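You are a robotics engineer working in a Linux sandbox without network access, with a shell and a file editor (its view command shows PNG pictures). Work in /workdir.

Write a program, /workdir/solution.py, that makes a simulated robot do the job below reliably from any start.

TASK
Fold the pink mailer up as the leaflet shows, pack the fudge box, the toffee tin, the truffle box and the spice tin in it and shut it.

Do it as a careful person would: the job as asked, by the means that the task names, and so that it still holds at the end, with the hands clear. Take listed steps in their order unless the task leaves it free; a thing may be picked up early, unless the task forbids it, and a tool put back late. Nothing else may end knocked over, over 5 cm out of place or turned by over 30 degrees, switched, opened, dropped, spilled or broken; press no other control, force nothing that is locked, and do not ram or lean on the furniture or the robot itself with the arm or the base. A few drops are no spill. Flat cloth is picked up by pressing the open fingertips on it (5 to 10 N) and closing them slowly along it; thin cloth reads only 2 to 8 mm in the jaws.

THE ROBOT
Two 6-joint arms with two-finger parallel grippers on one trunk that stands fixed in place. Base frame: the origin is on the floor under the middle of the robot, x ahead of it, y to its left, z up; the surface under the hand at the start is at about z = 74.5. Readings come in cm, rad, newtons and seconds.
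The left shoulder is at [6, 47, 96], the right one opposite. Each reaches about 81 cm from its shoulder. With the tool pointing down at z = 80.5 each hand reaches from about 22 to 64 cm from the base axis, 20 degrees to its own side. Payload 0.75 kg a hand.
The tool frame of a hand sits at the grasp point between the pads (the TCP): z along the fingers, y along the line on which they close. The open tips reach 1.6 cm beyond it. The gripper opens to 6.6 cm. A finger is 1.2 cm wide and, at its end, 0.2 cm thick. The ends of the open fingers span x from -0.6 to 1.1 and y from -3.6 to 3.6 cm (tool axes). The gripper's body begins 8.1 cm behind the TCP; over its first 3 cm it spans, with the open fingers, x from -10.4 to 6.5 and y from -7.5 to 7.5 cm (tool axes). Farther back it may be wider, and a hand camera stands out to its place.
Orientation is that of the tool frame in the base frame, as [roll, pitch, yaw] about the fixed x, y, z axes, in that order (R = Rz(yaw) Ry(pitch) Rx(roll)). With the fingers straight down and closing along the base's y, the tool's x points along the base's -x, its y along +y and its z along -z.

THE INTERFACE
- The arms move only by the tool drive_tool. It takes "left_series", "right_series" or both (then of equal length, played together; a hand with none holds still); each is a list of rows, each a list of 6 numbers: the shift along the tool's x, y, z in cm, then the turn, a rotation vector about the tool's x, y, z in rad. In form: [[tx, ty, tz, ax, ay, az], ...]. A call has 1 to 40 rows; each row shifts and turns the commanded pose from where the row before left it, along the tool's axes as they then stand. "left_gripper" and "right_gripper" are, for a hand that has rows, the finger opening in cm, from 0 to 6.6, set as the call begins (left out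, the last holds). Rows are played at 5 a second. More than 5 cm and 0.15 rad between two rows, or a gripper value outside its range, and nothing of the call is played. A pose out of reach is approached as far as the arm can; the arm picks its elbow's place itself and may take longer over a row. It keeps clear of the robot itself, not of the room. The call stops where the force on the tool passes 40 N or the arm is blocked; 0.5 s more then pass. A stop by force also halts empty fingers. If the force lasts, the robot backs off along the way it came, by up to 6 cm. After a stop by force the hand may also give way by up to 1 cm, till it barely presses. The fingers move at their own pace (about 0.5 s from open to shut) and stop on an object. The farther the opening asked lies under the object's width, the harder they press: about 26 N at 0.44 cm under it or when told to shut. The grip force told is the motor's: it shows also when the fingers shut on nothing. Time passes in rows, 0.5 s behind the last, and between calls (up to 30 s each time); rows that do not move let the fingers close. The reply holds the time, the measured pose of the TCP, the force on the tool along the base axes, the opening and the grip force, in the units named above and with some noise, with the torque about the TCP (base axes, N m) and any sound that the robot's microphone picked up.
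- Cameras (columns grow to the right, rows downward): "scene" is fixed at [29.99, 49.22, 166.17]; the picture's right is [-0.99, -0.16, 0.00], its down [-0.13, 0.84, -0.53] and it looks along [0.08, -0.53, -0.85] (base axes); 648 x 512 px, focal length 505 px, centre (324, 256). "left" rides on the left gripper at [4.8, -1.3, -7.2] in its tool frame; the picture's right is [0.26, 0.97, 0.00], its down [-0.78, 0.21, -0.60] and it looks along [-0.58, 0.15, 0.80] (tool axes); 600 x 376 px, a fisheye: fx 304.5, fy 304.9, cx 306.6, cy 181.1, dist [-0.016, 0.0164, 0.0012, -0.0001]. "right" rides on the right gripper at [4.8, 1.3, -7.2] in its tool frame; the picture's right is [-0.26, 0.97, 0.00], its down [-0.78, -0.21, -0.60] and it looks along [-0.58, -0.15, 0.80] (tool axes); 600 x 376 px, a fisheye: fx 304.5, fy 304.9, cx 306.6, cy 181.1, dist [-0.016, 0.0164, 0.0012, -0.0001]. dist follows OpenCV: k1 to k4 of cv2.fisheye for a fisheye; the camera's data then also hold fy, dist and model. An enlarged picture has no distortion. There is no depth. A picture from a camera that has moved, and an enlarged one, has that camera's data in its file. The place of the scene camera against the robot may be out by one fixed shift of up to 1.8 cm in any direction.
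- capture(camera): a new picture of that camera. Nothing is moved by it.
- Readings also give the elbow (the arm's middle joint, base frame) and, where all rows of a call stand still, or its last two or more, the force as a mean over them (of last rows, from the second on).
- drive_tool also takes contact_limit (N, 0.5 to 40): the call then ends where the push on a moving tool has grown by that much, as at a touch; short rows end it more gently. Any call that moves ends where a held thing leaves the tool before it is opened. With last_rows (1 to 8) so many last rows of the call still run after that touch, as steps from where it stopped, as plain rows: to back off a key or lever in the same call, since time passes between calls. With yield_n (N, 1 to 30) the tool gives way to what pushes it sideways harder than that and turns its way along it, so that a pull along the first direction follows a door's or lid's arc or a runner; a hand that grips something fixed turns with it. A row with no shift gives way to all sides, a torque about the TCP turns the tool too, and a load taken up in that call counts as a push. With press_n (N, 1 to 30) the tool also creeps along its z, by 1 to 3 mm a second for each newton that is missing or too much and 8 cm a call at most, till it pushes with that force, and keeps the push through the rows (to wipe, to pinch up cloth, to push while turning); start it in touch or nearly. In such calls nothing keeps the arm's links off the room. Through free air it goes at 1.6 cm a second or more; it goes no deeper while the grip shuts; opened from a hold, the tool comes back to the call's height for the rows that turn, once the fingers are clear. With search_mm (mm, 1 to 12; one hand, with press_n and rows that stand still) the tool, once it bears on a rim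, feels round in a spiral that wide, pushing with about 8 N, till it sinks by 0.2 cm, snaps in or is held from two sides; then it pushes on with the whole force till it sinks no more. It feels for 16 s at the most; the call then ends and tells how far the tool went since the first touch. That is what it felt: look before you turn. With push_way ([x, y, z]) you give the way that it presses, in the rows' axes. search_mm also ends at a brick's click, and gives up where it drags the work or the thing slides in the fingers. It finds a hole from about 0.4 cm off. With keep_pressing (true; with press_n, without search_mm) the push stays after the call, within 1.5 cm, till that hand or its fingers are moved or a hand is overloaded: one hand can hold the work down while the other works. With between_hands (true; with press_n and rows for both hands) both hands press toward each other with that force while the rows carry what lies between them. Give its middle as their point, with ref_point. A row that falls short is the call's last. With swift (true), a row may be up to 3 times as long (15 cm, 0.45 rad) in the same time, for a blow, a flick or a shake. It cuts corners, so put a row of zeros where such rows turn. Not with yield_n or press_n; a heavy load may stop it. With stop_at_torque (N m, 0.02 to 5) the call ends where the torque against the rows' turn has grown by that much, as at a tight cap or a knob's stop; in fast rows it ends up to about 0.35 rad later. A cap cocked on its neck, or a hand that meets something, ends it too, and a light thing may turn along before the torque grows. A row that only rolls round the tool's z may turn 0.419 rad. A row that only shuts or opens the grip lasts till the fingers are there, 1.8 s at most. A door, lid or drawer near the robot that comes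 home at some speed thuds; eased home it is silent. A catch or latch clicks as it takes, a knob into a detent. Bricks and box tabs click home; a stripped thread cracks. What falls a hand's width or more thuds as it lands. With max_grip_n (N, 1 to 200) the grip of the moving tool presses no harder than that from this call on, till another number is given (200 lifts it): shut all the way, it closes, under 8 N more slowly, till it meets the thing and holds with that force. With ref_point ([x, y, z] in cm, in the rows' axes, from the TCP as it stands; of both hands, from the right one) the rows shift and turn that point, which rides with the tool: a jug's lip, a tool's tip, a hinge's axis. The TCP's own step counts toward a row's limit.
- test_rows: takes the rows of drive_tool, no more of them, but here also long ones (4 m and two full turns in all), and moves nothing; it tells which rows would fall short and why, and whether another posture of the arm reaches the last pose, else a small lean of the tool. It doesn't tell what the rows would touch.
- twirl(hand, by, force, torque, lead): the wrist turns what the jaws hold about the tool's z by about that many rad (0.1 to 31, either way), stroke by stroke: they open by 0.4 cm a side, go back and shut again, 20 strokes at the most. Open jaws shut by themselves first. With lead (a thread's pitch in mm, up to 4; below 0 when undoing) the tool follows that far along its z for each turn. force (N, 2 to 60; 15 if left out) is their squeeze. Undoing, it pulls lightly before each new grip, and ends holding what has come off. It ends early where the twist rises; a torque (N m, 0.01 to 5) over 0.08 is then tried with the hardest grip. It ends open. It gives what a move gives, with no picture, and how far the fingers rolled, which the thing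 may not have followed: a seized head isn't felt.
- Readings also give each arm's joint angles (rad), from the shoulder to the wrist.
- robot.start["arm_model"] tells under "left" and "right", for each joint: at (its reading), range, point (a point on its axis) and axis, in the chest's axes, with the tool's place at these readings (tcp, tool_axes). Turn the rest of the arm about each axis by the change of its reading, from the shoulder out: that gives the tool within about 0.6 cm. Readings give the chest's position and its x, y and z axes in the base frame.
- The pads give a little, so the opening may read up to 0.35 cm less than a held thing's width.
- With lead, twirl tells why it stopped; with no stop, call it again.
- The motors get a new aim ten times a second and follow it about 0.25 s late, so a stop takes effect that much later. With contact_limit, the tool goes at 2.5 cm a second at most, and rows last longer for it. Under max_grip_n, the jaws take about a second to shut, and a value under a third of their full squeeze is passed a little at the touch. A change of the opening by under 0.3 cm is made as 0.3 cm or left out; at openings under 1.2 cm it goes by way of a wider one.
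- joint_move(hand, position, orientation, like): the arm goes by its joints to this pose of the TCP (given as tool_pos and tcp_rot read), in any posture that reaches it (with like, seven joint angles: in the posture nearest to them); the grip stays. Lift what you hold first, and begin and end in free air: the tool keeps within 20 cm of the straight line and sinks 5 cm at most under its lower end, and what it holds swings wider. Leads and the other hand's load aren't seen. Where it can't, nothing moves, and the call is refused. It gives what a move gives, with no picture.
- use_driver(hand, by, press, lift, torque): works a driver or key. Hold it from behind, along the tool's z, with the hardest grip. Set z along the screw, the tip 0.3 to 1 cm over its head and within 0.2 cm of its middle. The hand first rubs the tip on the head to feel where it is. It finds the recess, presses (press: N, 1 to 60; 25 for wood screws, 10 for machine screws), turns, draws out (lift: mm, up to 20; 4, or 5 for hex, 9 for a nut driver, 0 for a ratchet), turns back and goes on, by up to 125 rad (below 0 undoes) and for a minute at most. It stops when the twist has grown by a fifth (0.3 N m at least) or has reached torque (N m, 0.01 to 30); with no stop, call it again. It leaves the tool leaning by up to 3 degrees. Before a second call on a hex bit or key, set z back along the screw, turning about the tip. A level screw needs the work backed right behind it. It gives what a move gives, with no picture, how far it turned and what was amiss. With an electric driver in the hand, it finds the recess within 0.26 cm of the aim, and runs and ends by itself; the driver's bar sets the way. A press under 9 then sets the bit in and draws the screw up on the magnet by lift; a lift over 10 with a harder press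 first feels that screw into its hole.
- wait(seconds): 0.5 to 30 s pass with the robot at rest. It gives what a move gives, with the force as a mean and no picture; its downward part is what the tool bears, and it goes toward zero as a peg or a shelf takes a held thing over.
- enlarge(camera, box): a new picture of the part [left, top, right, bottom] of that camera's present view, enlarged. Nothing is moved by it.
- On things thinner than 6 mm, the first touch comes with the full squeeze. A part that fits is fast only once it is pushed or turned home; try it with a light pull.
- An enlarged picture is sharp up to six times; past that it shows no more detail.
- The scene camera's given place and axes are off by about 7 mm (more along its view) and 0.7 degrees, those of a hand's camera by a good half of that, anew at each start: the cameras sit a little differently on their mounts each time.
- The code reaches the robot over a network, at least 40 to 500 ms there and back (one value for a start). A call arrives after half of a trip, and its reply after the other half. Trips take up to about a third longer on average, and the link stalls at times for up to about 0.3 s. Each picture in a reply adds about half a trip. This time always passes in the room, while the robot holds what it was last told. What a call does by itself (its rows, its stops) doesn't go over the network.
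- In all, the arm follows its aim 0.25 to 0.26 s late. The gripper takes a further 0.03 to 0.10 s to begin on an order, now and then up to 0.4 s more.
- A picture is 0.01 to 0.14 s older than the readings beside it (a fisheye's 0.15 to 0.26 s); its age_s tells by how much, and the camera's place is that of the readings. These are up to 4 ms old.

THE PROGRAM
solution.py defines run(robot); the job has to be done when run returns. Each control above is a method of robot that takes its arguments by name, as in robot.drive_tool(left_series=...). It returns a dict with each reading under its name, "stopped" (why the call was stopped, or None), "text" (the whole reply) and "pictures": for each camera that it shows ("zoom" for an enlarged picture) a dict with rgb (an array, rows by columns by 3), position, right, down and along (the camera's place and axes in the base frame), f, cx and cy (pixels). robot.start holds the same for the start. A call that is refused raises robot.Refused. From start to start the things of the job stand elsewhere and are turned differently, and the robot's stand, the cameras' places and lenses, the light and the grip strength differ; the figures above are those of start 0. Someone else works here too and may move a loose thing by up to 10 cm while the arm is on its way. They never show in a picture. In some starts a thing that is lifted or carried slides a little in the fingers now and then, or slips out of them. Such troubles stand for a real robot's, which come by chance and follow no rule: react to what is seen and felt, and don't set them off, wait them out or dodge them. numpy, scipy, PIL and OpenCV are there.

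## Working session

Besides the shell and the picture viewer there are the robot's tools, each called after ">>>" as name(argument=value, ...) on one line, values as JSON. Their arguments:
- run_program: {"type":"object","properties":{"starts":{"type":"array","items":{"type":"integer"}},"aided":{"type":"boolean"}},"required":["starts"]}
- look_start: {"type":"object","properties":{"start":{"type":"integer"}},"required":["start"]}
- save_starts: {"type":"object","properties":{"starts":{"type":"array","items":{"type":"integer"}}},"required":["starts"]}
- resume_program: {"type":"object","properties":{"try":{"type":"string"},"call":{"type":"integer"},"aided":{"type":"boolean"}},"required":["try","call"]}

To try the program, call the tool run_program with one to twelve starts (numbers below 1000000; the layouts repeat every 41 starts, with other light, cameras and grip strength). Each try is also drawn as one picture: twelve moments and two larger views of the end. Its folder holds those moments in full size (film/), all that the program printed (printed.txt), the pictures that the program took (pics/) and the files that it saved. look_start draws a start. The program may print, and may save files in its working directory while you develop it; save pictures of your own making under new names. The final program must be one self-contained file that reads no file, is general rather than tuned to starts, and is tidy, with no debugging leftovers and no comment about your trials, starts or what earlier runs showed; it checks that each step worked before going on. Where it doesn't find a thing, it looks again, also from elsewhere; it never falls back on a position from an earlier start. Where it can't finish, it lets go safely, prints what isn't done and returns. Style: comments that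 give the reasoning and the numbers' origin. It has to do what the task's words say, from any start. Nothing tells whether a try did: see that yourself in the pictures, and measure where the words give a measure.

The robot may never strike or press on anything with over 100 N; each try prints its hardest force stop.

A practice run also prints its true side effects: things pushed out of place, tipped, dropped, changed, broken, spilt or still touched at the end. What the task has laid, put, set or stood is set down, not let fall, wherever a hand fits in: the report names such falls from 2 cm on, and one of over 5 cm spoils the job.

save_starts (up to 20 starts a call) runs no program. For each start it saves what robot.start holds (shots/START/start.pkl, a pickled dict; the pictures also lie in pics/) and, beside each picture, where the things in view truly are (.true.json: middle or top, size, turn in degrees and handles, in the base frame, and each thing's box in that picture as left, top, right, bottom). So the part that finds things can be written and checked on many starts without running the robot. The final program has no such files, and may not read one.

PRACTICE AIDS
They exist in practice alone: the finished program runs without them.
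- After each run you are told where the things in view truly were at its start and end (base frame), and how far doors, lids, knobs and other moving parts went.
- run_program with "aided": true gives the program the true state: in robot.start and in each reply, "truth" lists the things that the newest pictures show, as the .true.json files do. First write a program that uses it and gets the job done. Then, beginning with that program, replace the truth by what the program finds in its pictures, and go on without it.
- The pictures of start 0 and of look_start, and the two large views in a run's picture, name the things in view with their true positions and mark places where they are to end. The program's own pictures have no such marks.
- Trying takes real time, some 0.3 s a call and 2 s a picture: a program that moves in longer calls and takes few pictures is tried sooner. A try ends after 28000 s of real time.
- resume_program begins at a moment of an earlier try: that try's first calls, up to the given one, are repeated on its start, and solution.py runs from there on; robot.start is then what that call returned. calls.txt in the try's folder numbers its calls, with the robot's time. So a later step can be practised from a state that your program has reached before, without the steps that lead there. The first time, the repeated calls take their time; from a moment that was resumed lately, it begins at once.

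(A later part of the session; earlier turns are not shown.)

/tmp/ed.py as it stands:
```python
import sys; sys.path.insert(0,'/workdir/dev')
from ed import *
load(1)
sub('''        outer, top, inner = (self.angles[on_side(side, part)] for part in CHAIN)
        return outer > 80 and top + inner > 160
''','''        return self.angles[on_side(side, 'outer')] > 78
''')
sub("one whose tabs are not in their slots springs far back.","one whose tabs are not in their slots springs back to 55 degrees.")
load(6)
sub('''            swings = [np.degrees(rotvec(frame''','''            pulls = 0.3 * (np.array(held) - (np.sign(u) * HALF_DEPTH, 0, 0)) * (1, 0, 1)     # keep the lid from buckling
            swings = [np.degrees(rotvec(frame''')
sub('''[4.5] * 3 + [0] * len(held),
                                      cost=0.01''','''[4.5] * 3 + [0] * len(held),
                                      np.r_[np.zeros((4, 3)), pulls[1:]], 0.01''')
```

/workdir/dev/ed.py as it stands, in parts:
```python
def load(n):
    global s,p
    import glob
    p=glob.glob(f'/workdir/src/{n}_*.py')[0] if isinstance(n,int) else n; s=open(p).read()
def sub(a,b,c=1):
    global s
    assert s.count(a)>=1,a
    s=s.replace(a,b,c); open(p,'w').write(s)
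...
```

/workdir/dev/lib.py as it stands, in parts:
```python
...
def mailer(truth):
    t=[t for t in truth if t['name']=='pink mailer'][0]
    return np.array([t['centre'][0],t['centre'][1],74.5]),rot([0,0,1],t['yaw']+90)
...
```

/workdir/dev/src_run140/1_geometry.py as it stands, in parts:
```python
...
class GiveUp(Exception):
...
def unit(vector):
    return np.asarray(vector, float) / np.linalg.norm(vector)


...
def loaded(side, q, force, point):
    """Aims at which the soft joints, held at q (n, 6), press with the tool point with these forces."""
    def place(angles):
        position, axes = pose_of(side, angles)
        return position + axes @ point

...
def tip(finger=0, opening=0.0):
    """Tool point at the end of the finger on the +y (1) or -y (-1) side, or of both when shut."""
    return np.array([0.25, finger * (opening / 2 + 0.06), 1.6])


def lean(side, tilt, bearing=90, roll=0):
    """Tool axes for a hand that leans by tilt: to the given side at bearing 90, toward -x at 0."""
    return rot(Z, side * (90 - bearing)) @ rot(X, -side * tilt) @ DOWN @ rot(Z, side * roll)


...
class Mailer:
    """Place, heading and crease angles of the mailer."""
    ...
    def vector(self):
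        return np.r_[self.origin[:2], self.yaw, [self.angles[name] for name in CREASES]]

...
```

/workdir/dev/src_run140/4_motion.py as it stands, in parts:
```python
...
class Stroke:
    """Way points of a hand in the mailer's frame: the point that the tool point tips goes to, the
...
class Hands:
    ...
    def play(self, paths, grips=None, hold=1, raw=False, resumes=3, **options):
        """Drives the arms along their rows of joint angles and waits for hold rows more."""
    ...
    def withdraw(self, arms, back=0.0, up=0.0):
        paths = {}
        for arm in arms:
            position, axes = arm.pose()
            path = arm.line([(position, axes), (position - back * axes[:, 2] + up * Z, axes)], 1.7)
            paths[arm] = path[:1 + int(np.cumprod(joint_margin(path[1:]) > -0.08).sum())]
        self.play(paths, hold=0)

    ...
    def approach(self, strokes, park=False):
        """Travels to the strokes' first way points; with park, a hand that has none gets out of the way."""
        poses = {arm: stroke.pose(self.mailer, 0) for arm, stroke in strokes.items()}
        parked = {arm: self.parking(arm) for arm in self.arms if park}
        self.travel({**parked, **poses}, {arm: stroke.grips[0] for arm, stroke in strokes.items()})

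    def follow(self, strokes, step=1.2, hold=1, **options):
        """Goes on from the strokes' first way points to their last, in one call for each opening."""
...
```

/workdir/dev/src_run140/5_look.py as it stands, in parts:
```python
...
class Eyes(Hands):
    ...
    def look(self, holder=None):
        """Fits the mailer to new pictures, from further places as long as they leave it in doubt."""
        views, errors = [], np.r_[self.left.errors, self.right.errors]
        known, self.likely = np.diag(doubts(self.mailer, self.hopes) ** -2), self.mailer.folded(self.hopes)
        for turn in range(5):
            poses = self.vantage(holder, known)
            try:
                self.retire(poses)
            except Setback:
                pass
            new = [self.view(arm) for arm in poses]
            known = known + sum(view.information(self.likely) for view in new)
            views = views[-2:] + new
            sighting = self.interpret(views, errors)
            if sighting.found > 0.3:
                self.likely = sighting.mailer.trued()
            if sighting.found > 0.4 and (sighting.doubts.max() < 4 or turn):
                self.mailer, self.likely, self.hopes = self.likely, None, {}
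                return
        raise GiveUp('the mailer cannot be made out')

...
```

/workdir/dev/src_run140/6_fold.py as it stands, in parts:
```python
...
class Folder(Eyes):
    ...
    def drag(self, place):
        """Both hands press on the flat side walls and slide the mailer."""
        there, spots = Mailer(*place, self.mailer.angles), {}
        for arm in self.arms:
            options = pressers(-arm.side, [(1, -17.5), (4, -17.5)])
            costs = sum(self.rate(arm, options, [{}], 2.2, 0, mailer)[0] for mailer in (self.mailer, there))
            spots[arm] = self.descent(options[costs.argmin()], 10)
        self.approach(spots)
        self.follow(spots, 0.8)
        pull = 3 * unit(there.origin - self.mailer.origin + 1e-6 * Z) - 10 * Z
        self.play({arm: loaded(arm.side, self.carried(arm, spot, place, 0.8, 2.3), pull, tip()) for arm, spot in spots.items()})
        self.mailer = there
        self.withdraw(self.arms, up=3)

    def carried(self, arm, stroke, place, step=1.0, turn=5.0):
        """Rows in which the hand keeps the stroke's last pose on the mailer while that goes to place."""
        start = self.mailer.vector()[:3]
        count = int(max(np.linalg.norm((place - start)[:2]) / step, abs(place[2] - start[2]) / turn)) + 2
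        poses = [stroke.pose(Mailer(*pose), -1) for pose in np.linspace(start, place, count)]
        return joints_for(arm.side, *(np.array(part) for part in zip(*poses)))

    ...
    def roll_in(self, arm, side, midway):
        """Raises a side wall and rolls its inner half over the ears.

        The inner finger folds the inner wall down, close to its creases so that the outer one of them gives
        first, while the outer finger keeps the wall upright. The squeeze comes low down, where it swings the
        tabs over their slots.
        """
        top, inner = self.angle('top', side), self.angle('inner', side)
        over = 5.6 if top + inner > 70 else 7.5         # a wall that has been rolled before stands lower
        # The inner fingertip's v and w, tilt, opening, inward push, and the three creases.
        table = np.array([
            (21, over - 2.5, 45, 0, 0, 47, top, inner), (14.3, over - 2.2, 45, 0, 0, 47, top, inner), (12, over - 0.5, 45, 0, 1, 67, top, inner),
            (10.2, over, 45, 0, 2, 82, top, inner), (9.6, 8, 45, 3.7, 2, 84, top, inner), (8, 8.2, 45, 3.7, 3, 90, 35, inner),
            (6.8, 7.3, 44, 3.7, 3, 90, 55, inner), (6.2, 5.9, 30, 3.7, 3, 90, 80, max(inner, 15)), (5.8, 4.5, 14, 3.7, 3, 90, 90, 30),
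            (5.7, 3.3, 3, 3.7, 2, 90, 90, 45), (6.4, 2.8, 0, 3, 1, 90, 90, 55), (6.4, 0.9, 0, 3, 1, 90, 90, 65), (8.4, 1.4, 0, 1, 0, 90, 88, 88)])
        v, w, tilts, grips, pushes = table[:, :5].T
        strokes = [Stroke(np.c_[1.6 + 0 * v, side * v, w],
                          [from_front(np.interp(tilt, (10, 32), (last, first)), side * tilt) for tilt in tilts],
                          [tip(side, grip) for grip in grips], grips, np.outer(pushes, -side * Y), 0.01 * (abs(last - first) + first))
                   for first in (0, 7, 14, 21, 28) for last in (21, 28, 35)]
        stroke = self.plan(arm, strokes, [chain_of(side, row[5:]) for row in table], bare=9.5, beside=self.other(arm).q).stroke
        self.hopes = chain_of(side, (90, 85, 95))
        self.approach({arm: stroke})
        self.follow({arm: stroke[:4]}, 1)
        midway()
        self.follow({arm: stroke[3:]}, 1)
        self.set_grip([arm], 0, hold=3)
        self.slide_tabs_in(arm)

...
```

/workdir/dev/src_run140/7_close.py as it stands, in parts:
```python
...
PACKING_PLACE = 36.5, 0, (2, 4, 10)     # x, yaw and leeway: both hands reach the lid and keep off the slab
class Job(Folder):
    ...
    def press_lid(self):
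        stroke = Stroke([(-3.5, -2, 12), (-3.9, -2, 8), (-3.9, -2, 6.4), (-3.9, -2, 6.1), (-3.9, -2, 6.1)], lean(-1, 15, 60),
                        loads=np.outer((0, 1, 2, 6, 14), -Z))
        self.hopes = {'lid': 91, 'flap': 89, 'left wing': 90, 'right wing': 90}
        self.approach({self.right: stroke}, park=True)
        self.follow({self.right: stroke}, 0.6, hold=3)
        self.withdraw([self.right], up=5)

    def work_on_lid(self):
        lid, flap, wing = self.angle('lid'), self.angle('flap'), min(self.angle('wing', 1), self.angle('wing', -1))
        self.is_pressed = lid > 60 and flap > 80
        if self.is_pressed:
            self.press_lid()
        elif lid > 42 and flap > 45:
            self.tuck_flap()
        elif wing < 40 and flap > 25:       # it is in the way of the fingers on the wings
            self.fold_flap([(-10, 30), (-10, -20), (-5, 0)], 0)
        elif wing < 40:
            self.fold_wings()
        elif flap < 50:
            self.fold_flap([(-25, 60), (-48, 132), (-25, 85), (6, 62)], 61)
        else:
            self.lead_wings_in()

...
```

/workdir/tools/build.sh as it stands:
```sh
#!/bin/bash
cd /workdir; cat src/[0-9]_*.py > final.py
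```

```bash
cd /workdir; ls runs | tail -12; grep -n -i -E "lead_wings|fell short|tuck|press_lid|fold_wings|fold_flap" runs/140_start17/log.txt | tail -40; tail -50 runs/140_start17/log.txt | cut -c1-260
```

```text
139_start3
139_start7
140_start0
140_start13
140_start16
140_start17
140_start19
140_start2
140_start4
140_start6
140_start8
140_start9
58:fold_wings 0:  340 t787 [37.1,0.7,0] LW=60 RW=58 | 0.59 [ 0.4 -0.5 -0.2] 
59:fold_flap 1 r2.4:  354 t823 [37.8,0.5,0] flap=59 LW=45 | 0.63  
60:lead_wings_in 2 l0.1 r0.1:  361 t853 [23.9,-1.2,5] lid=11 LW=59 | 0.31 [ 0.6 -2.8 -2.4] VIS back=85/91 lid=21/11 LW=22/59 RW=88/58
65:lead_wings_in 3 l1.4 r0.2: Trying again: an arm fell short
71:tuck_flap 4 r1.7: Trying again: an arm fell short
76:tuck_flap 5 r4.2: Trying again: an arm fell short
81:tuck_flap 6 r3.5:  417 t990 [26.3,-1.7,21] front=90 lid=82 flap=97 | 0.51  VIS flap=120/97
82:press_lid 7:  423 t1007 [26.3,-1.7,21] lid=91 flap=88 | 0.60 [ 0.1 -0.5  0.5] 
turn 0 r0.5 r0.1:  208 t470 [33.1,0.5,-179] front=86 back=88 | 0.66 [ 0.2 -0.5 -0.7] VIS LI=67/88 LF=81/90
 214 t485 [33.1,0.4,-179]  | 0.67  
     216 follow l[ 1.8 -9.9  7.5]g0.0 [33.3,0.4,-180] front=86 RO=87 RB=89
     217 follow l[ 1.3 -7.4  3.8]g3.8 [33.3,0.3,-180] RO=90 RT=99 RI=25 RB=90 RF=90
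     218 follow l[ 1.5 -7.9  1.3]g2.9 [33.3,0.3,-180] RO=90 RT=99 RI=59 RB=90 RF=90
     219 follow l[ 1.5 -8.7  1.3]g1.0 [33.3,0.2,-180] RO=90 RT=69 RI=109 RB=90 RF=90
     220 set_grip l[ 1.4 -8.8  1.3]g0.8 [33.3,0.2,-180] RO=90 RT=72 RI=108 RB=90 RF=90
   NOTE 221 heard: click, click
     221 push l[ 1.4 -8.8  1.2]g0.9 [33.3,0.2,-180] RO=90 RT=80 RI=100 RB=90 RF=90
     222 push l[ 1.5 -8.9  0.5]g0.9 [33.3,0.2,-180] RO=90 RT=80 RI=100 RB=90 RF=90
     223 let_go l[ 1.5 -8.7  0.5]g4.0 [33.3,0.2,-180] RO=90 RT=80 RI=99 RB=90 RF=90
 226 t508 [33.3,0.2,-180] RO=90 RT=80 RI=99 RF=90 | 0.56 [-0.  -0.6 -0.1] VIS RT=90/80 RF=84/90
 228 t513 [33.3,0.2,-180] RO=90 RT=80 RI=99 RF=90 | 0.58 [ 0.  -0.5  0.1] VIS RF=83/90
     230 follow l[-2.4 -8.4  6. ]g0.0 [33.3,0.2,-180] RT=93 RI=86
lock_second_side 0 l1.0 l0.2:  236 t532 [33.3,0.2,-180]  | 0.62  VIS RT=81/93 RI=109/86
 239 t536 [33.3,0.2,-180]  | 0.65  VIS RT=76/93 RI=99/86
turn 0:  248 t564 [36.9,0.6,0]  | 0.68  
 found fudge box 3 [ 0.3 -0.   0. ] [ 1.2 -0.5] hover [0. 0.] 6.57 pack_item 0: Trying again: the fudge box is not where it was
 263 t591 [36.9,0.6,0]  | 0.59 [ 0.2 -0.6 -0.2] 
 found fudge box 2 [-0.3 -0.1  0. ] [ 0.8 -0.6] hover [0. 0.] 3.89 pack_item 1:  280 t633 [36.9,0.6,0]  | 0.64  
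 found toffee tin 2 [0.  0.1 0. ] [ 0.7 -0.4] hover [-0. -0.] 4.47 pack_item 0:  296 t673 [36.9,0.7,0]  | 0.61  
 found truffle box 2 [-0.5  0.1  0. ] [ 0.2 -0.4] hover [ 0.4 -0. ] 3.53 pack_item 0:  313 t715 [36.7,0.7,0]  | 0.68 [ 0.4 -0.6  0.2] 
 found spice tin 2 [ 0.1 -0.3  0. ] [ 0.2 -0.5] hover [-0.1  0.2] 4.45 pack_item 0:  331 t758 [36.7,0.6,0]  | 0.67 [ 0.3 -0.5  0.4] 
fold_wings 0:  340 t787 [37.1,0.7,0] LW=60 RW=58 | 0.59 [ 0.4 -0.5 -0.2] 
fold_flap 1 r2.4:  354 t823 [37.8,0.5,0] flap=59 LW=45 | 0.63  
lead_wings_in 2 l0.1 r0.1:  361 t853 [23.9,-1.2,5] lid=11 LW=59 | 0.31 [ 0.6 -2.8 -2.4] VIS back=85/91 lid=21/11 LW=22/59 RW=88/58
 364 t861 [23.9,-1.2,5] LW=59 | 0.28 [-1.2 -1.1  6. ] VIS RF=95/90
 367 t871 [23.9,-1.2,5] LW=59 | 0.35 ±RW12 [   3.3   -0.1 -179.2] VIS lid=43/2 flap=66/58 LW=88/59 RW=89/58
 370 t886 [23.9,-1.2,5] LW=59 | 0.64 [ 0.1 -0.5 -0.5] 
   NOTE 372 left hand w 32 (row 32: the arm would meet the robot's body; short by 0.4 cm and 0.035 rad)
lead_wings_in 3 l1.4 r0.2: Trying again: an arm fell short
   NOTE 374 left hand w 1 (row 1: the arm would meet the robot's body; short by 0.6 cm and 0.017 rad)
   anchor left [ 0 26  6  6 -3  4] [ 0 26  4  3 -4  3]
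   anchor right [ 4  7 22  7 -5 -3] [ 0  8 13  4 -5  0]
 381 t913 [23.2,-2.2,0] lid=49 flap=39 LW=88 RW=88 | 0.43  VIS flap=50/39 LB=84/90
   NOTE 385 right handow 3 (row 3: the arm would meet the robot's body; short by 0.6 cm and 0.017 rad)
tuck_flap 4 r1.7: Trying again: an arm fell short
   anchor left [-5 16  0  0 17 16] [-3 15  1  7  8 -1]
   anchor right [ 1  0 -1 -8 -3 -3] [ 0  0  1 -7 -3 -4]
 395 t942 [24.8,-1.9,4] flap=60 | 0.51  
   NOTE 399 right handow 4 (row 4: the arm would meet the robot's body; short by 0.4 cm and 0.0 rad)
tuck_flap 5 r4.2: Trying again: an arm fell short
   NOTE 403 right handow 1 (row 1: the arm would meet the robot's body; short by 0.4 cm and 0.017 rad)
   anchor left [ -1   8   3   8   4 -13] [ 0  7  2  1  6 -5]
   anchor right [-4 29 -2  2  2  8] [-1 28 -1  1  1  6]
 408 t967 [26.1,-1.8,20]  | 0.56  VIS front=96/90
tuck_flap 6 r3.5:  417 t990 [26.3,-1.7,21] front=90 lid=82 flap=97 | 0.51  VIS flap=120/97
press_lid 7:  423 t1007 [26.3,-1.7,21] lid=91 flap=88 | 0.60 [ 0.1 -0.5  0.5] 
END 423 1006.6
cpu 108
```

```bash
cd /workdir; cat > /tmp/w/e.py <<'EOF'
from ed import *
load(6)
sub("""        over = 5.6 if top + inner > 70 else 7.5         # a wall that has been rolled before stands lower
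""", """        over = np.interp(top + inner, (20, 50), (7.5, 5.6))     # a wall that has been rolled before stands lower
""")
sub("""        self.approach(spots)
        self.follow(spots, 0.8)
        pull = 3 * unit(there.origin - self.mailer.origin + 1e-6 * Z) - 10 * Z
        self.play({arm: loaded(arm.side, self.carried(arm, spot, place, 0.8, 2.3), pull, tip()) for arm, spot in spots.items()})
        self.mailer = there
        self.withdraw(self.arms, up=3)
""", """        self.slide(spots, place)
        self.withdraw(self.arms, up=3)

    def slide(self, strokes, place):
        \"\"\"Both hands do their strokes and, keeping up the last push, take the mailer along to place.\"\"\"
        self.approach(strokes)
        self.follow(strokes, 0.8)
        there = Mailer(*place, self.mailer.angles)
        pull = 3 * unit(there.origin - self.mailer.origin + 1e-6 * Z)
        self.play({arm: loaded(arm.side, self.carried(arm, stroke, place, 0.8, 2.3), pull + there.axes @ stroke.loads[-1], tip())
                   for arm, stroke in strokes.items()})
        self.mailer = there
""")
load(7)
sub("""    def work_on_lid(self):
""", """    def slide_back(self):
        \"\"\"Takes the tray between the fingertips of both hands, since the lid may hang over its front wall.\"\"\"
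        self.slide({arm: Stroke([(-2, v * arm.side, w) for v, w in ((13, 5), (10, 3), (9, 3), (9, 3))], lean(arm.side, 50, 80),
                                loads=np.outer((0, 0, 2, 7), -arm.side * Y)) for arm in self.arms}, np.array([PACKING_PLACE[0], 0, 0]))
        self.withdraw(self.arms, back=5)

    def work_on_lid(self):
""")
sub("""            self.press_lid()
        elif lid > 42""", """            self.press_lid()
        elif (np.abs(self.mailer.vector()[:3] - (PACKING_PLACE[0], 0, 0)) > (7, 6, 18)).any() and self.attempt % 4:
            self.slide_back()
        elif lid > 42""")
load(5)
sub("for turn in range(5):", "for turn in range(8):")
EOF
tools/py /tmp/w/e.py; cat /tmp/w/ed.py; cat src/1_geometry.py | sed -n 1,400p | grep -n -A14 -E "^def lean|^class Mailer|def trued|^def loaded"; cat tools/stub.sh; sed -n 365,376p runs/140_start17/calls.txt | cut -c1-150
```

```text
146:def loaded(side, q, force, point):
147-    """Aims at which the soft joints, held at q (n, 6), press with the tool point with these forces."""
148-    def place(angles):
149-        position, axes = pose_of(side, angles)
150-        return position + axes @ point
151-
152-    metres_per_rad = (place(q[:, None] + 1e-5 * np.eye(6)) - place(q)[:, None]) * 1e3
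153-    return q + (metres_per_rad * np.broadcast_to(force, (len(q), 3))[:, None]).sum(2) / JOINT_STIFFNESS
154-
155-
156-def tip(finger=0, opening=0.0):
157-    """Tool point at the end of the finger on the +y (1) or -y (-1) side, or of both when shut."""
158-    return np.array([0.25, finger * (opening / 2 + 0.06), 1.6])
159-
160-
161:def lean(side, tilt, bearing=90, roll=0):
162-    """Tool axes for a hand that leans by tilt: to the given side at bearing 90, toward -x at 0."""
163-    return rot(Z, side * (90 - bearing)) @ rot(X, -side * tilt) @ DOWN @ rot(Z, side * roll)
164-
165-
166-def hand_balls(side, opening):
167-    """The hand as balls (x, y, z, radius) in tool axes; the sizes are read off its pictures."""
168-    finger = ((1.2, (0.2,), 0.35, 0.45), (2.4, (-0.45, 0.6), 0.7, 0.55), (3.6, (-0.9, 0.8), 1.0, 0.7),
169-              (5.0, (-1.4, 1.0), 1.35, 0.9), (6.8, (-2, 0, 1.6), 1.7, 1.05), (8.3, (-1, 1), 1.7, 1.1))
170-    fingers = [(x, sign * (opening / 2 + y), 1.6 - back, radius)
171-               for sign in (1, -1) for back, xs, y, radius in finger for x in xs]
172-    rail = [(x, y, -8.7, 1.6) for x in (-0.8, 0.8) for y in np.linspace(-6.4, 6.4, 7)]
173-    bracket = [(-9.3, -0.8, -11.3, 2.3), (-9.3, 0.8, -11.3, 2.3), (-7.6, 0, -12.7, 2.5), (-4.5, 0, -12.2, 1.6)]
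174-    camera = [(5.3, -1.3 * side, -8, 1.5), (3.3, -side, -9, 1.2)]
175-    return np.array(fingers + rail + bracket + camera + [(0, 0, -12, 3.3), (0, 0, -16, 3.3), (0, 0, -20, 3.6)])
--
316:class Mailer:
317-    """Place, heading and crease angles of the mailer."""
318-
319-    def __init__(self, x, y, yaw, angles=()):
320-        self.origin, self.yaw, self.axes = np.array([x, y, TABLE]), yaw, rot(Z, yaw)
321-        self.angles = {**dict.fromkeys(CREASES, 0.0), **dict(angles)}
322-
323-    def vector(self):
324-        return np.r_[self.origin[:2], self.yaw, [self.angles[name] for name in CREASES]]
325-
326-    @staticmethod
327-    def from_vector(vector):
328-        return Mailer(*vector[:3], zip(CREASES, vector[3:]))
329-
330-    def folded(self, angles):
--
337:    def trued(self):
338-        """With the locked side walls square, and the ears that are hidden in them too."""
339-        return self.folded({on_side(side, part): 90.0 for side in (1, -1) if self.is_locked(side)
340-                            for part in (*CHAIN, 'back ear', 'front ear')})
341-
342-    def frames(self):
343-        turns, shifts = panel_frames(self.angles)
344-        return self.axes @ turns, self.origin + shifts @ self.axes.T
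345-
346-    def twists(self):
347-        """The motion for a change of each number of the vector by one."""
348-        turns, shifts = self.frames()
349-        axes = np.einsum('kij,kj->ki', turns, CREASE_AXIS)[1:]
350-        points = (np.einsum('kij,kj->ki', turns, CREASE_POINT) + shifts)[1:]
351-        return np.r_[twists([X, Y]), np.radians(twists(np.r_[[Z], axes], np.r_[[self.origin], points]))]
#!/bin/bash
# usage: stub.sh "config kwargs"
cd /workdir; tools/build.sh
cat > solution.py <<EOF
import sys; sys.path.insert(0,'/workdir/dev')
for m in ('final','wrap'): sys.modules.pop(m,None)
from wrap import *
def run(robot): main(robot,$1)
EOF
365 871.2 s drive_tool
366 871.3 s capture
367 871.4 s capture
368 886.2 s drive_tool
369 886.3 s capture
370 886.4 s capture
371 895.7 s drive_tool
372 902.7 s drive_tool
373 903.7 s drive_tool
374 904.5 s drive_tool
375 906.3 s drive_tool
376 907.8 s drive_toolcat: /tmp/w/ed.py: No such file or directory
```

```bash
cd /workdir; cat dev/wrap.py | head -150; ls runs/140_start17 | head
```

```text
"""development wrapper: logging, truth, resume, dry runs"""
import sys,os,re,pickle,time,traceback,importlib.util,shutil,numpy as np,cv2
sys.path.insert(0,'/workdir')
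import final as F
from final import X,Y,Z,Mailer
np.set_printoptions(precision=1,suppress=True,linewidth=200)
LONG={'outer wall':'outer','wall top':'top','inner wall':'inner','lid wing':'wing','front wall':'front','back wall':'back','tuck flap':'flap'}
def cname(n):
    n=n[12:]
    if n in LONG or n=='lid': return LONG.get(n,n)
    s,_,r=n.partition(' '); return s+' '+LONG.get(r,r)
AB={n:(n[0].upper()+{'outer':'O','top':'T','inner':'I','back ear':'B','front ear':'F','wing':'W'}[n.split(' ',1)[1]] if ' ' in n else n) for n in F.CREASES}
def true_mailer(truth,base,since=-1):
    ang=dict(base.angles); pose=base.vector()[:3]; seen=set(); old=set(); tilt=0
    for t in truth:
        if t['name']=='pink mailer': pose=[*t['centre'][:2],base.yaw+(t['yaw']+90-base.yaw+180)%360-180]; seen.add('pose'); tilt=t.get('tilt',0)
        elif 'now' in t and cname(t['name']) in ang: ang[cname(t['name'])]=t['now']; (seen if t.get('n',0)>=since else old).add(cname(t['name']))
    m=Mailer(*pose,ang); m.seen=seen; m.old=old; m.tilt=tilt; return m
def fmt(m,ref=None,by=2.5):
    s=f"[{m.origin[0]:.1f},{m.origin[1]:.1f},{m.yaw:.0f}{' TILT%d'%m.tilt if getattr(m,'tilt',0) else ''}] "
    return s+' '.join(f"{AB[n]}={a:.0f}{'' if n in getattr(m,'seen',[n]) else '~' if n in getattr(m,'old',[]) else '?'}" for n,a in m.angles.items() if (abs(a)>2 if ref is None else abs(a-ref.angles[n])>by or (by==2.5 and n in('front','back') and n in getattr(m,'seen',[]))))
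class Proxy:
    def __init__(s,robot):
        s.r=robot; s.start=robot.start; s.Refused=getattr(robot,'Refused',None); s.n=0; s.known={}; s.last={'clock':robot.start['clock']}; s.note(robot.start)
    def note(s,r):
        for t in r.get('truth') or []: s.known[t['name']]=dict(t,n=s.n)
    @property
    def truth(s): return list(s.known.values())
    def __getattr__(s,name):
        def call(**k):
            r=getattr(s.r,name)(**k); s.n+=1; s.last={'clock':r.get('clock',s.last['clock'])}; s.note(r)
            if name not in('capture','enlarge'):
                s.F={h:np.array(r[h+'_wrist_force']) for h in('left','right') if h+'_wrist_force' in r}
                for h,sd in(('left',1),('right',-1)):
                    if h+'_joint angles' in r and r[h+'_joint angles'][5]<0: print('   FLIPPED',s.n,h)
                extra=[l for l in r['text'].split('\n') if l and not re.match(r'(stops so far|clock|left_|right_|chest|left joints|right joints)',l)]
                if extra: print('   NOTE',s.n,*[x[:70 if 'out of reach' not in x else 0]+(x[:10]+x[60:220] if 'out of reach' in x else '') for x in extra if 'force on the tool passed' not in x])
            return r
        return call
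class Dev(F.Job):
    ZOOM=True; NOPEEK={'turn_to','withdraw','recover'}; PEEK=(); SPLIT=(); MAXTRY={}; FORCES=False; CAM=None; TRUTH=False; DRY=False; STOP=None; LOOKS=999; VERBOSE=False; ITEMS_TRUE=True
    def save(s):
        if not s.DRY: pickle.dump((s.robot.n,{k:v for k,v in s.__dict__.items() if k not in('robot','whys')},s.robot.last,s.robot.known),open(f"/workdir/dev/st/{s.robot.last['clock']}_{os.getpid()}.pkl",'wb'))
    def log(s,kind,**k):
        if not s.DRY: pickle.dump(k,open(f'{kind}{s.robot.n:03d}.pkl','wb'))
    def view(s,arm):
        if s.DRY: return F.Camera(arm,arm.measured)
        v=super().view(arm); v.args=dict(arm=pickle.dumps(arm),other=pickle.dumps(s.other(arm)),pic={'rgb':cv2.imencode('.png',v.rgb)[1]}); s.recent=getattr(s,'recent',[])[-13:]+[v.args]; return v
    def calibrate(s):
        if s.DRY: s.mailer=s.robot.r.mailer; s.room.note_leaflet(s.mailer); return
        super().calibrate(); s.log('cal',views=s.recent,truth=s.robot.start.get('truth')); s.recent=[]
        print('calibrated',s.robot.n,s.robot.last['clock'],s.mailer.vector()[:3],fmt(true_mailer(s.robot.start.get('truth') or [],s.mailer)))
        for a in s.arms: print('  ',np.degrees(a.errors[:6]),a.errors[6:9],'lag',(a.lag*1e3).astype(int).tolist())
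    def anchor(s,arm):
        if s.DRY: return
        b=(arm.measured-arm.commanded)*1e3; super().anchor(arm); print('   anchor',arm.name,b.astype(int),((arm.measured-arm.commanded)*1e3).astype(int))
    def true_items(s,items):
        T=s.robot.known
        for i in items:
            t=T[i.name]; i.top=np.array(t['centre'])+Z*i.size[2]/2; i.yaw=t['yaw']
    def scan(s,items):
        if s.DRY: return s.true_items(items)
        s.recent=[]
        try: super().scan(items)
        finally: s.log('survey',views=s.recent,truth=s.robot.truth)
        if s.robot.truth: print('scan',len(s.recent),*[i.top[:2]-s.robot.known[i.name]['centre'][:2] for i in items if i.name in s.robot.known])
    def find_item(s,item):
        if s.DRY: return s.true_items([item])
        s.recent=[]; b=item.top.copy()
        try: super().find_item(item)
        finally: s.log('item',views=s.recent,truth=s.robot.truth,name=item.name)
        print(f' found {item.name} {len(s.recent)}',item.top-b,item.name in s.robot.known and item.top[:2]-s.robot.known[item.name]['centre'][:2],end=' ')
    def pick(s,arm,item):
        if s.DRY: s.attempt=1; s.view=lambda arm:None; O=F.Overview; F.Overview=lambda *a:type('o',(),{'find':lambda *a:(0,0,0)})()
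        s.recent=[]; b=item.top.copy()
        try: super().pick(arm,item)
        finally:
            if s.DRY: F.Overview=O; del s.view
            else: s.log('hover',views=s.recent,truth=s.robot.truth,name=item.name); print('hover',item.top[:2]-b[:2],arm.opening,end=' ')
    def zoom(s,P,rad):
        c=s.scene; q=(P-c['position'])@np.c_[c['right'],c['down'],c['along']]; x,y=np.array([c['cx'],c['cy']])+c['f']*q[:2]/q[2]; w=rad*c['f']/q[2]
        s.robot.enlarge(camera='scene',box=[int(v) for v in(max(0,x-1.26*w),max(0,y-w),min(648,x+1.26*w),min(512,y+w))])
    def interpret(s,views,errors):
        if s.DRY:
            s.mailer=s.mailer.folded(s.hopes); return F.Sighting(s.mailer,1,np.zeros(3))
        t0=time.process_time(); S=super().interpret(views,errors); m=S.mailer; s.dt=time.process_time()-t0
        T=true_mailer(s.robot.truth,m,s.free_since)
        s.log('look',views=[v.args for v in views],before=s.mailer,hopes=s.hopes,errors=errors,truth=T,raw=s.robot.truth,items=pickle.dumps(s.room))
        tail=f"| {S.found:.2f}"+''.join(f' ±{AB[n]}{d:.0f}' for n,d in zip(F.CREASES,S.doubts[3:]) if d>3.5 and not n.endswith(('top','inner')))
        if not s.robot.truth: print(f" {s.robot.n} t{s.robot.last['clock']:.0f}",fmt(m,s.mailer),tail); return S
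        for n in T.old:
            if n in s.hopes or abs(m.angles[n]-T.angles[n])<9 or abs(m.angles[n]-s.mailer.angles[n])<6: T.angles[n]=m.angles[n]
        bad=' '.join(f"{AB[n]}={a:.0f}/{T.angles[n]:.0f}" for n,a in m.angles.items() if abs(a-T.angles[n])>(9 if n.endswith(('top','inner')) else 5)); d=m.vector()[:3]-T.vector()[:3]
        print(f" {s.robot.n} t{s.robot.last['clock']:.0f}",fmt(T,s.mailer,5),tail,d if (np.abs(d)>(.45,.45,2)).any() else '',bad and 'VIS '+bad)
        if not s.TRUTH or not(bad or (np.abs(d)>(.7,.7,3)).any()): return S
        return F.Sighting(F.refine(views,T,errors,np.r_[.3,.3,1,[.5 if n in T.seen else 5 for n in F.CREASES]],(5,3,3)).mailer,1,np.zeros(3))
    def look(s,holder=None):
        s.free_since=s.robot.n; super().look(holder); s.recent=[]
        if holder is None:
            s.save(); Dev.LOOKS-=1
            if Dev.LOOKS<=0: raise SystemExit
    def plan(s,*a,**k):
        p=super().plan(*a,**k); s.costs=getattr(s,'costs',[])+[f'{p.arm.name[0]}{p.cost:.1f}']
        s.whys=getattr(s,'whys',[])[-6:]+[(p.stroke,(p,a[2],k.get('bare',4),k.get('beside')))]
        return p
    def approach(s,strokes,park=False):
        for st,why in getattr(s,'whys',[]):
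            if s.VERBOSE and why[0].cost>s.VERBOSE and any(st is x for x in strokes.values()): s.explain(*why)
        super().approach(strokes,park)
    def begin(s,plan):
        if plan.cost>20:
            for st,why in s.whys:
                if why[0].cost>15: s.explain(*why)
        super().begin(plan)
    def explain(s,p,shapes,bare,beside):
        st=p.stroke; arm=p.arm; q=F.joints_for(arm.side,*s.mailer.tool_pose(st.points,st.axes,st.tips)); o=s.other(arm); R=[]
        oq=F.joints_for(o.side,*p.holder.pose(s.mailer,0)) if p.holder else beside if beside is not None else F.joints_for(o.side,*s.parking(o)); ob,orr=F.arm_balls(o.side,oq[None],0)
        for i in range(len(q)):
            c,r=F.arm_balls(arm.side,q[i:i+1],st.grips[i]); own=np.r_[F.hand_balls(arm.side,st.grips[i])[:,:3],np.full((6,3),99)]
            card=s.mailer.folded(shapes[min(i,len(shapes)-1)]).gap(c)[0]+9*(np.linalg.norm(own-st.tips[i],axis=1)<bare)-r; fx=s.fixed_gap(arm,q[i:i+1],c)[0]-r; m=np.minimum(q[i]-F.JOINT_LOW,F.JOINT_HIGH-q[i])
            R.append((card.min(),card.argmin(),fx.min(),fx.argmin(),12*m.min(),m.argmin()+1,F.ball_gap(c,r,ob[0],orr)[0],0))
        R=np.array(R); print('    ?',arm.name,*[f'{n} {R[:,j].min():.1f}@{R[:,j].argmin()}/{R[R[:,j].argmin(),j+1]:.0f}' for n,j in(('card',0),('fixed',2),('joint',4),('other',6))],p.holder and f'hold {p.holder.points[0]} {s.rate(o,[p.holder],shapes,2.2,2)[0]}')
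    def until(s,done,move,failure,tries=5):
        def logged():
            s.costs=[]
            if s.attempt>=s.MAXTRY.get(s.stage,99): print('ABORT'); raise SystemExit
            s.ops=[]
            try: move()
            except F.Setback:
                if s.DRY: print('   at',[f.name for f in traceback.extract_tb(sys.exc_info()[2])][1:]); 
                raise
            finally: print(s.ops[0] if s.ops else move.__name__,s.attempt,*s.costs,end=': ')
        super().until(done,logged,failure,tries)
    def play(s,paths,*a,**k):
        r=super().play(paths,*a,**k); stack=[f.name for f in traceback.extract_stack()]
        if not s.DRY and 'travel' not in stack and stack.count('play')==1 and any(n in stack for n in s.PEEK) and not(s.NOPEEK&set(stack)): s.peek(stack[-2],paths)
        return r
    def follow(s,strokes,*a,**k):
        stack=[f.name for f in traceback.extract_stack()]
        if s.DRY or not any(n in stack for n in s.SPLIT) or 'begin' in stack or 'lift_edge' in stack: return super().follow(strokes,*a,**k)
        n=len(next(iter(strokes.values())).points)
        for i in range(1,n): super().follow({arm:st[i-1:i+1] for arm,st in strokes.items()},*a,**k)
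    def peek(s,tag,arms,rad=14):
        c=s.scene; P=s.mailer.to_base((0,0,4)); q=(P-c['position'])@np.c_[c['right'],c['down'],c['along']]; x,y=np.array([c['cx'],c['cy']])+c['f']*q[:2]/q[2]; w=rad*c['f']/q[2]
        if not s.CAM: pass
        elif s.CAM=='scene': s.robot.enlarge(camera='scene',box=[int(v) for v in(max(0,x-1.26*w),max(0,y-w),min(648,x+1.26*w),min(512,y+w))])
        else:
            a=list(arms)[-1]; s.robot.enlarge(camera=a.name,box=[110,70,500,314]) if s.CAM=='hand' else s.robot.capture(camera=a.name)
        T=true_mailer([t for t in s.robot.truth if t['n']>=s.robot.n-1],s.mailer)
        print('    ',s.robot.n,tag,*[f"{a.name[0]}{s.mailer.axes.T@(a.pose()[0]+a.pose()[1]@F.tip()-s.mailer.origin)}g{a.opening:.1f}" for a in arms],fmt(T,s.mailer),*[f'{a.name[0]}F{s.robot.F[a.name].round()} lag{((a.measured-a.commanded)*1e3).astype(int)}' for a in arms if s.FORCES])
cal019.pkl
calls.txt
film
film.png
final_used.txt
hover256.pkl
hover272.pkl
hover289.pkl
hover305.pkl
hover323.pkl
```

```bash
cd /workdir; sed -n 150,200p dev/wrap.py; tools/stub.sh "QUIET=False,VERBOSE=8,TRUTH=False,PEEK=('slide',),CAM=None,MAXTRY={'shut':9}"; ls dev/st | grep '^886'
```

```text
        print('    ',s.robot.n,tag,*[f"{a.name[0]}{s.mailer.axes.T@(a.pose()[0]+a.pose()[1]@F.tip()-s.mailer.origin)}g{a.opening:.1f}" for a in arms],fmt(T,s.mailer),*[f'{a.name[0]}F{s.robot.F[a.name].round()} lag{((a.measured-a.commanded)*1e3).astype(int)}' for a in arms if s.FORCES])
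def named(n):
    def op(s,*a,**k):
        s.ops=getattr(s,'ops',[])+[n]; return getattr(F.Job,n)(s,*a,**k)
    setattr(Dev,n,op)
for n in 'pry tilt drag fold_ear lift_side turn lock_at_slab lock_second_side reseat pack_item fold_wings fold_flap lead_wings_in tuck_flap press_lid'.split(): named(n)
def fix(job):
    for a in getattr(job,'arms',job):
        a.__dict__.setdefault('adrift',False)
        if not hasattr(a,'lens'):
            c=pickle.load(open('/workdir/shots/5/start.pkl','rb'))['pictures'][a.name]; a.lens={'size':(376,600),**{k:c[k] for k in('f','fy','cx','cy','dist')}}
def main(robot,cls=None,then=None,QUIET=False,**config):
    if QUIET:
        import contextlib
        with open('log.txt','w',buffering=1) as f,contextlib.redirect_stdout(f): j=main(robot,cls,then,**config); print('cpu',round(time.process_time()))
        print(*open('log.txt').readlines()[-3:]); return j
    cls=cls or Dev
    for k,v in config.items(): setattr(Dev,k,v)
    p=Proxy(robot)
    if robot.start['clock']>0:
        D='/workdir/dev/st/'; C=[pickle.load(open(D+f,'rb')) for f in os.listdir(D) if abs(robot.start['clock']-float(f.split('_')[0]))<3]
        dist=lambda c:sum(np.abs(c[1][h].measured-F.joints_for(sd,np.array(robot.start[h+'_tool_pos']),F.Rotation.from_euler('xyz',robot.start[h+'_tcp_rot']).as_matrix())).sum() for h,sd in(('left',1),('right',-1)))+.01*abs(c[2]['clock']-robot.start['clock'])
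        c=min(C,key=dist); job=cls.__new__(cls); job.__dict__.update(c[1]); job.robot=p; p.n=c[0]; job.room.__dict__.setdefault('in_hand',None); job.__dict__.setdefault('caution',0.); job.__dict__.setdefault('clicks',0); job.likely=None; [i.__dict__.setdefault('is_pale',max(i.tint)<0) for i in job.room.items]; [i.__dict__.setdefault('tint',j.tint) for i,j in zip(job.room.items,F.items_to_pack())]; fix(job); p.known={**(c[3] if len(c)>3 else {}),**{k:dict(v,n=p.n) for k,v in p.known.items()}}; print('resumed',c[0],round(dist(c),3),job.stage,fmt(job.mailer))
    else: job=cls(p); job.stage='calibrate'; job.scene={k:v for k,v in robot.start['pictures']['scene'].items() if k!='rgb'}
    if not Dev.DRY: shutil.copy('/workdir/final.py','final_used.txt')
    S=F.Job.STAGES
    try:
        if then: return then(job)
        for stage in S[S.index(job.stage):]:
            job.stage=stage
            if stage!='calibrate': job.save()
            if stage==Dev.STOP: break
            getattr(job,stage)()
        print('END',p.n,p.last['clock'])
    except SystemExit: pass
    except (F.GiveUp,F.Setback) as e: print('GAVE UP',e); job.recover()
    return job
886.2_18569.pkl
886.4_16040.pkl
```

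>>> resume_program(try="140_start17", call=370, aided=true)

```text
start 17: the program ran to its end; ended at 975 s after 59 calls; force stops 0; side effects: none; picture: runs/141_start17/film.png
truly, at the start (base frame, cm): pink mailer middle [29.1, 5.5, 74.6], turned -90.0 degrees; fudge box middle [45.1, 36.4, 76.3], turned 102.0 degrees; pink mailer inside top [29.5, 5.5, 74.8], turned -90.0 degrees; toffee tin middle [36.2, 35.2, 76.3], turned 91.0 degrees; truffle box middle [38.6, -27.6, 76.3], turned 168.0 degrees; spice tin middle [36.1, -36.3, 76.3], turned 157.0 degrees; pink mailer right back ear middle [37.5, -5.9, 74.6], turned to 0.0 degrees (shut 90.0, open 0.0); pink mailer right inner wall middle [29.1, -13.1, 74.6], turned to 0.0 degrees (shut 90.0, open 0.0); pink mailer right wall top middle [29.1, -9.9, 74.6], turned to 0.0 degrees (shut 90.0, open 0.0); pink mailer right lid wing middle [46.2, -4.8, 74.6], turned to 0.0 degrees (shut 90.0, open 0.0); pink mailer right outer wall middle [29.1, -6.7, 74.6], turned to -0.0 degrees (shut 90.0, open 0.0); pink mailer left outer wall middle [29.1, 17.8, 74.6], turned to -0.0 degrees (shut 90.0, open 0.0); second sweets board middle [37.4, -32.0, 74.9], turned 164.0 degrees; pink mailer left back ear middle [37.5, 17.0, 74.6], turned to 0.0 degrees (shut 90.0, open 0.0); pink mailer left wall top middle [29.1, 21.0, 74.6], turned to 0.0 degrees (shut 90.0, open 0.0); pink mailer back wall middle [37.7, 5.6, 74.6], turned to -0.0 degrees (shut 90.0, open 0.0)
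truly, at the end (base frame, cm): pink mailer middle [24.3, -0.9, 74.6], turned -84.0 degrees; fudge box middle [24.0, 4.7, 75.8], turned -174.0 degrees; pink mailer inside top [24.7, -0.9, 74.8], turned -84.0 degrees; toffee tin middle [27.4, -0.7, 75.8], turned -143.0 degrees; truffle box middle [25.2, -6.9, 75.8], turned 6.0 degrees; spice tin middle [22.8, -1.4, 75.8], turned -94.0 degrees; pink mailer tuck flap middle [27.7, -0.6, 92.7], turned to 59.0 degrees (shut 90.0, open 0.0); pink mailer right lid wing middle [29.0, -9.8, 86.0], turned to 58.1 degrees (shut 90.0, open 0.0); pink mailer right wall top middle [25.2, -9.9, 80.4], turned to 92.8 degrees (shut 90.0, open 0.0); pink mailer right front ear middle [22.0, -10.2, 77.4], turned to 89.5 degrees (shut 90.0, open 0.0); pink mailer left lid wing middle [27.2, 8.7, 86.0], turned to 59.2 degrees (shut 90.0, open 0.0); pink mailer right outer wall middle [25.2, -10.2, 77.6], turned to 89.5 degrees (shut 90.0, open 0.0); pink mailer right inner wall middle [25.1, -9.5, 77.6], turned to 86.5 degrees (shut 90.0, open 0.0); pink mailer right back ear middle [28.3, -9.6, 77.4], turned to 89.5 degrees (shut 90.0, open 0.0); pink mailer lid middle [29.9, -0.4, 85.9], turned to 0.1 degrees (shut 90.0, open 0.0); pink mailer left wall top middle [23.4, 8.1, 80.4], turned to 91.0 degrees (shut 90.0, open 0.0)
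truly, parts that move: pink mailer right back ear turns from 90 (shut) to 0 (open) degrees: 0 at the start, 0 to 90 on the way, 89.5 at the end; pink mailer right inner wall turns from 90 (shut) to 0 (open) degrees: 0 at the start, -0.3 to 109.1 on the way, 86.5 at the end; pink mailer right wall top turns from 90 (shut) to 0 (open) degrees: 0 at the start, -0.4 to 99.4 on the way, 92.8 at the end; pink mailer right lid wing turns from 90 (shut) to 0 (open) degrees: 0 at the start, -0.6 to 102.5 on the way, 58.1 at the end; pink mailer right outer wall turns from 90 (shut) to 0 (open) degrees: -0 at the start, -0 to 90.4 on the way, 89.5 at the end; pink mailer left outer wall turns from 90 (shut) to 0 (open) degrees: -0 at the start, -4.3 to 90.3 on the way, 89.5 at the end; pink mailer left back ear turns from 90 (shut) to 0 (open) degrees: 0 at the start, -0.3 to 89.8 on the way, 89.5 at the end; pink mailer left wall top turns from 90 (shut) to 0 (open) degrees: 0 at the start, -0.5 to 92.4 on the way, 91 at the end
resumed 370 0.006 shut [24.0,-1.7,4] front=91 back=90 lid=4 flap=59 LO=90 LT=90 LI=90 LB=90 LF=90 LW=59 RO=90 RT=90 RI=90 RB=90 RF=90 RW=58
   NOTE 372 left hand w 1 (row 1: the arm would meet the robot's body; short by 0.6 cm and 0.0 rad)
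turn 0: Trying again: an arm fell short
   NOTE 374 left hand w 1 (row 1: the arm would meet the robot's body; short by 0.3 cm and 0.017 rad)
   anchor left [10 32  0 -5  4 15] [ 5 32  0 -6  3 10]
   anchor right [  5 -25 -13 -75   5  61] [  3  -2  -2 -11   2  10]
 381 t903 [24.3,-0.9,6]  | 0.60  
   NOTE 383 left hand w 1 (row 1: the arm would meet the robot's body; short by 1.3 cm and 0.0 rad)
turn 1: Trying again: an arm fell short
   anchor left [ 8 33 -4 -5  1 17] [ 1 30  5  2 -2  5]
   anchor right [ -2 -22  -9 -58   0  45] [ 0 -1 -2 -6  0  7]
 392 t920 [24.3,-0.9,6]  | 0.59  
   NOTE 394 left hand w 1 (row 1: the arm would meet the robot's body; short by 1.0 cm and 0.0 rad)
turn 2: Trying again: an arm fell short
   anchor left [ 0 29  3  5 -6  0] [ 0 29  1  1  0  0]
   anchor right [-10 -28 -17 -73  11  69] [-3 -2 -1  0  2 -1]
 403 t936 [24.3,-0.9,6]  | 0.54  
   NOTE 405 left hand w 1 (row 1: the arm would meet the robot's body; short by 0.9 cm and 0.017 rad)
turn 3: Trying again: an arm fell short
   anchor left [ 3 32  0 -3  0 14] [ 3 31  6 -3 -3  7]
   anchor right [ -3 -28 -12 -82   4  72] [ 0 -3  1 -1 -2 -2]
 414 t952 [24.3,-0.9,6]  | 0.54  
   NOTE 416 left hand w 1 (row 1: the arm would meet the robot's body; short by 0.8 cm and 0.0 rad)
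turn 4: Trying again: an arm fell short
   anchor left [ 5 34  2  0 -2  9] [ 3 34  2  0 -1  5]
   anchor right [ -8 -25  -9 -48   2  32] [ 0 -4  1 -3 -2  6]
 425 t969 [24.3,-0.9,6]  | 0.54  
GAVE UP the mailer cannot be turned
```

```bash
cd /workdir; tools/stub.sh "QUIET=False,VERBOSE=8,TRUTH=False,PEEK=('slide',),CAM=None,MAXTRY={'shut':9},then=lambda j:(setattr(j,'attempt',1),j.slide_back(),j.look(),j.until(lambda: j.is_pressed and j.angle('lid') > 86, j.work_on_lid, 'x', 14))"
```

```text
(no output)
```

>>> resume_program(try="140_start17", call=370, aided=true)

```text
start 17: the program ran to its end; ended at 896 s after 5 calls; force stops 0; side effects: none; picture: runs/142_start17/film.png
truly, at the start (base frame, cm): pink mailer middle [29.1, 5.5, 74.6], turned -90.0 degrees; fudge box middle [45.1, 36.4, 76.3], turned 102.0 degrees; pink mailer inside top [29.5, 5.5, 74.8], turned -90.0 degrees; toffee tin middle [36.2, 35.2, 76.3], turned 91.0 degrees; truffle box middle [38.6, -27.6, 76.3], turned 168.0 degrees; spice tin middle [36.1, -36.3, 76.3], turned 157.0 degrees; pink mailer right back ear middle [37.5, -5.9, 74.6], turned to 0.0 degrees (shut 90.0, open 0.0); pink mailer right inner wall middle [29.1, -13.1, 74.6], turned to 0.0 degrees (shut 90.0, open 0.0); pink mailer right wall top middle [29.1, -9.9, 74.6], turned to 0.0 degrees (shut 90.0, open 0.0); pink mailer right lid wing middle [46.2, -4.8, 74.6], turned to 0.0 degrees (shut 90.0, open 0.0); pink mailer right outer wall middle [29.1, -6.7, 74.6], turned to -0.0 degrees (shut 90.0, open 0.0); pink mailer left outer wall middle [29.1, 17.8, 74.6], turned to -0.0 degrees (shut 90.0, open 0.0); second sweets board middle [37.4, -32.0, 74.9], turned 164.0 degrees; pink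 mailer left back ear middle [37.5, 17.0, 74.6], turned to 0.0 degrees (shut 90.0, open 0.0); pink mailer left wall top middle [29.1, 21.0, 74.6], turned to 0.0 degrees (shut 90.0, open 0.0); pink mailer back wall middle [37.7, 5.6, 74.6], turned to -0.0 degrees (shut 90.0, open 0.0)
truly, at the end (base frame, cm): pink mailer middle [23.9, -1.2, 74.6], turned -85.0 degrees; fudge box middle [23.7, 4.4, 75.8], turned -175.0 degrees; pink mailer inside top [24.3, -1.2, 74.8], turned -85.0 degrees; toffee tin middle [27.0, -1.1, 75.8], turned -144.0 degrees; truffle box middle [24.7, -7.3, 75.8], turned 5.0 degrees; spice tin middle [22.5, -1.6, 75.8], turned -95.0 degrees; pink mailer left lid wing middle [26.7, 8.3, 85.9], turned to 59.3 degrees (shut 90.0, open 0.0); pink mailer right lid wing middle [28.2, -10.2, 85.9], turned to 58.2 degrees (shut 90.0, open 0.0); pink mailer left wall top middle [23.2, 7.8, 80.4], turned to 91.0 degrees (shut 90.0, open 0.0); pink mailer right wall top middle [24.6, -10.2, 80.4], turned to 92.8 degrees (shut 90.0, open 0.0); pink mailer left front ear middle [20.1, 7.5, 77.4], turned to 89.5 degrees (shut 90.0, open 0.0); pink mailer left outer wall middle [23.2, 8.1, 77.6], turned to 89.5 degrees (shut 90.0, open 0.0); pink mailer left inner wall middle [23.2, 7.4, 77.6], turned to 88.3 degrees (shut 90.0, open 0.0); pink mailer left back ear middle [26.3, 8.0, 77.4], turned to 89.5 degrees (shut 90.0, open 0.0); pink mailer right outer wall middle [24.7, -10.6, 77.6], turned to 89.5 degrees (shut 90.0, open 0.0); pink mailer right inner wall middle [24.6, -9.8, 77.6], turned to 86.4 degrees (shut 90.0, open 0.0)
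truly, parts that move: pink mailer right back ear turns from 90 (shut) to 0 (open) degrees: 0 at the start, 0 to 0 on the way, 0 at the end; pink mailer right inner wall turns from 90 (shut) to 0 (open) degrees: 0 at the start, 0 to 86.4 on the way, 86.4 at the end; pink mailer right wall top turns from 90 (shut) to 0 (open) degrees: 0 at the start, 0 to 92.8 on the way, 92.8 at the end; pink mailer right lid wing turns from 90 (shut) to 0 (open) degrees: 0 at the start, 0 to 58.2 on the way, 58.2 at the end; pink mailer right outer wall turns from 90 (shut) to 0 (open) degrees: -0 at the start, -0 to 89.5 on the way, 89.5 at the end; pink mailer left outer wall turns from 90 (shut) to 0 (open) degrees: -0 at the start, -0 to 89.5 on the way, 89.5 at the end; pink mailer left back ear turns from 90 (shut) to 0 (open) degrees: 0 at the start, 0 to 89.5 on the way, 89.5 at the end; pink mailer left wall top turns from 90 (shut) to 0 (open) degrees: 0 at the start, 0 to 91 on the way, 91 at the end
resumed 370 0.004 shut [24.0,-1.7,4] front=91 back=90 lid=4 flap=59 LO=90 LT=90 LI=90 LB=90 LF=90 LW=59 RO=90 RT=90 RI=90 RB=90 RF=90 RW=58
   NOTE 371 left hand w 18 (row 18: the arm would meet the robot's body; short by 2.6 cm and 0.017 rad)
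GAVE UP an arm fell short
```

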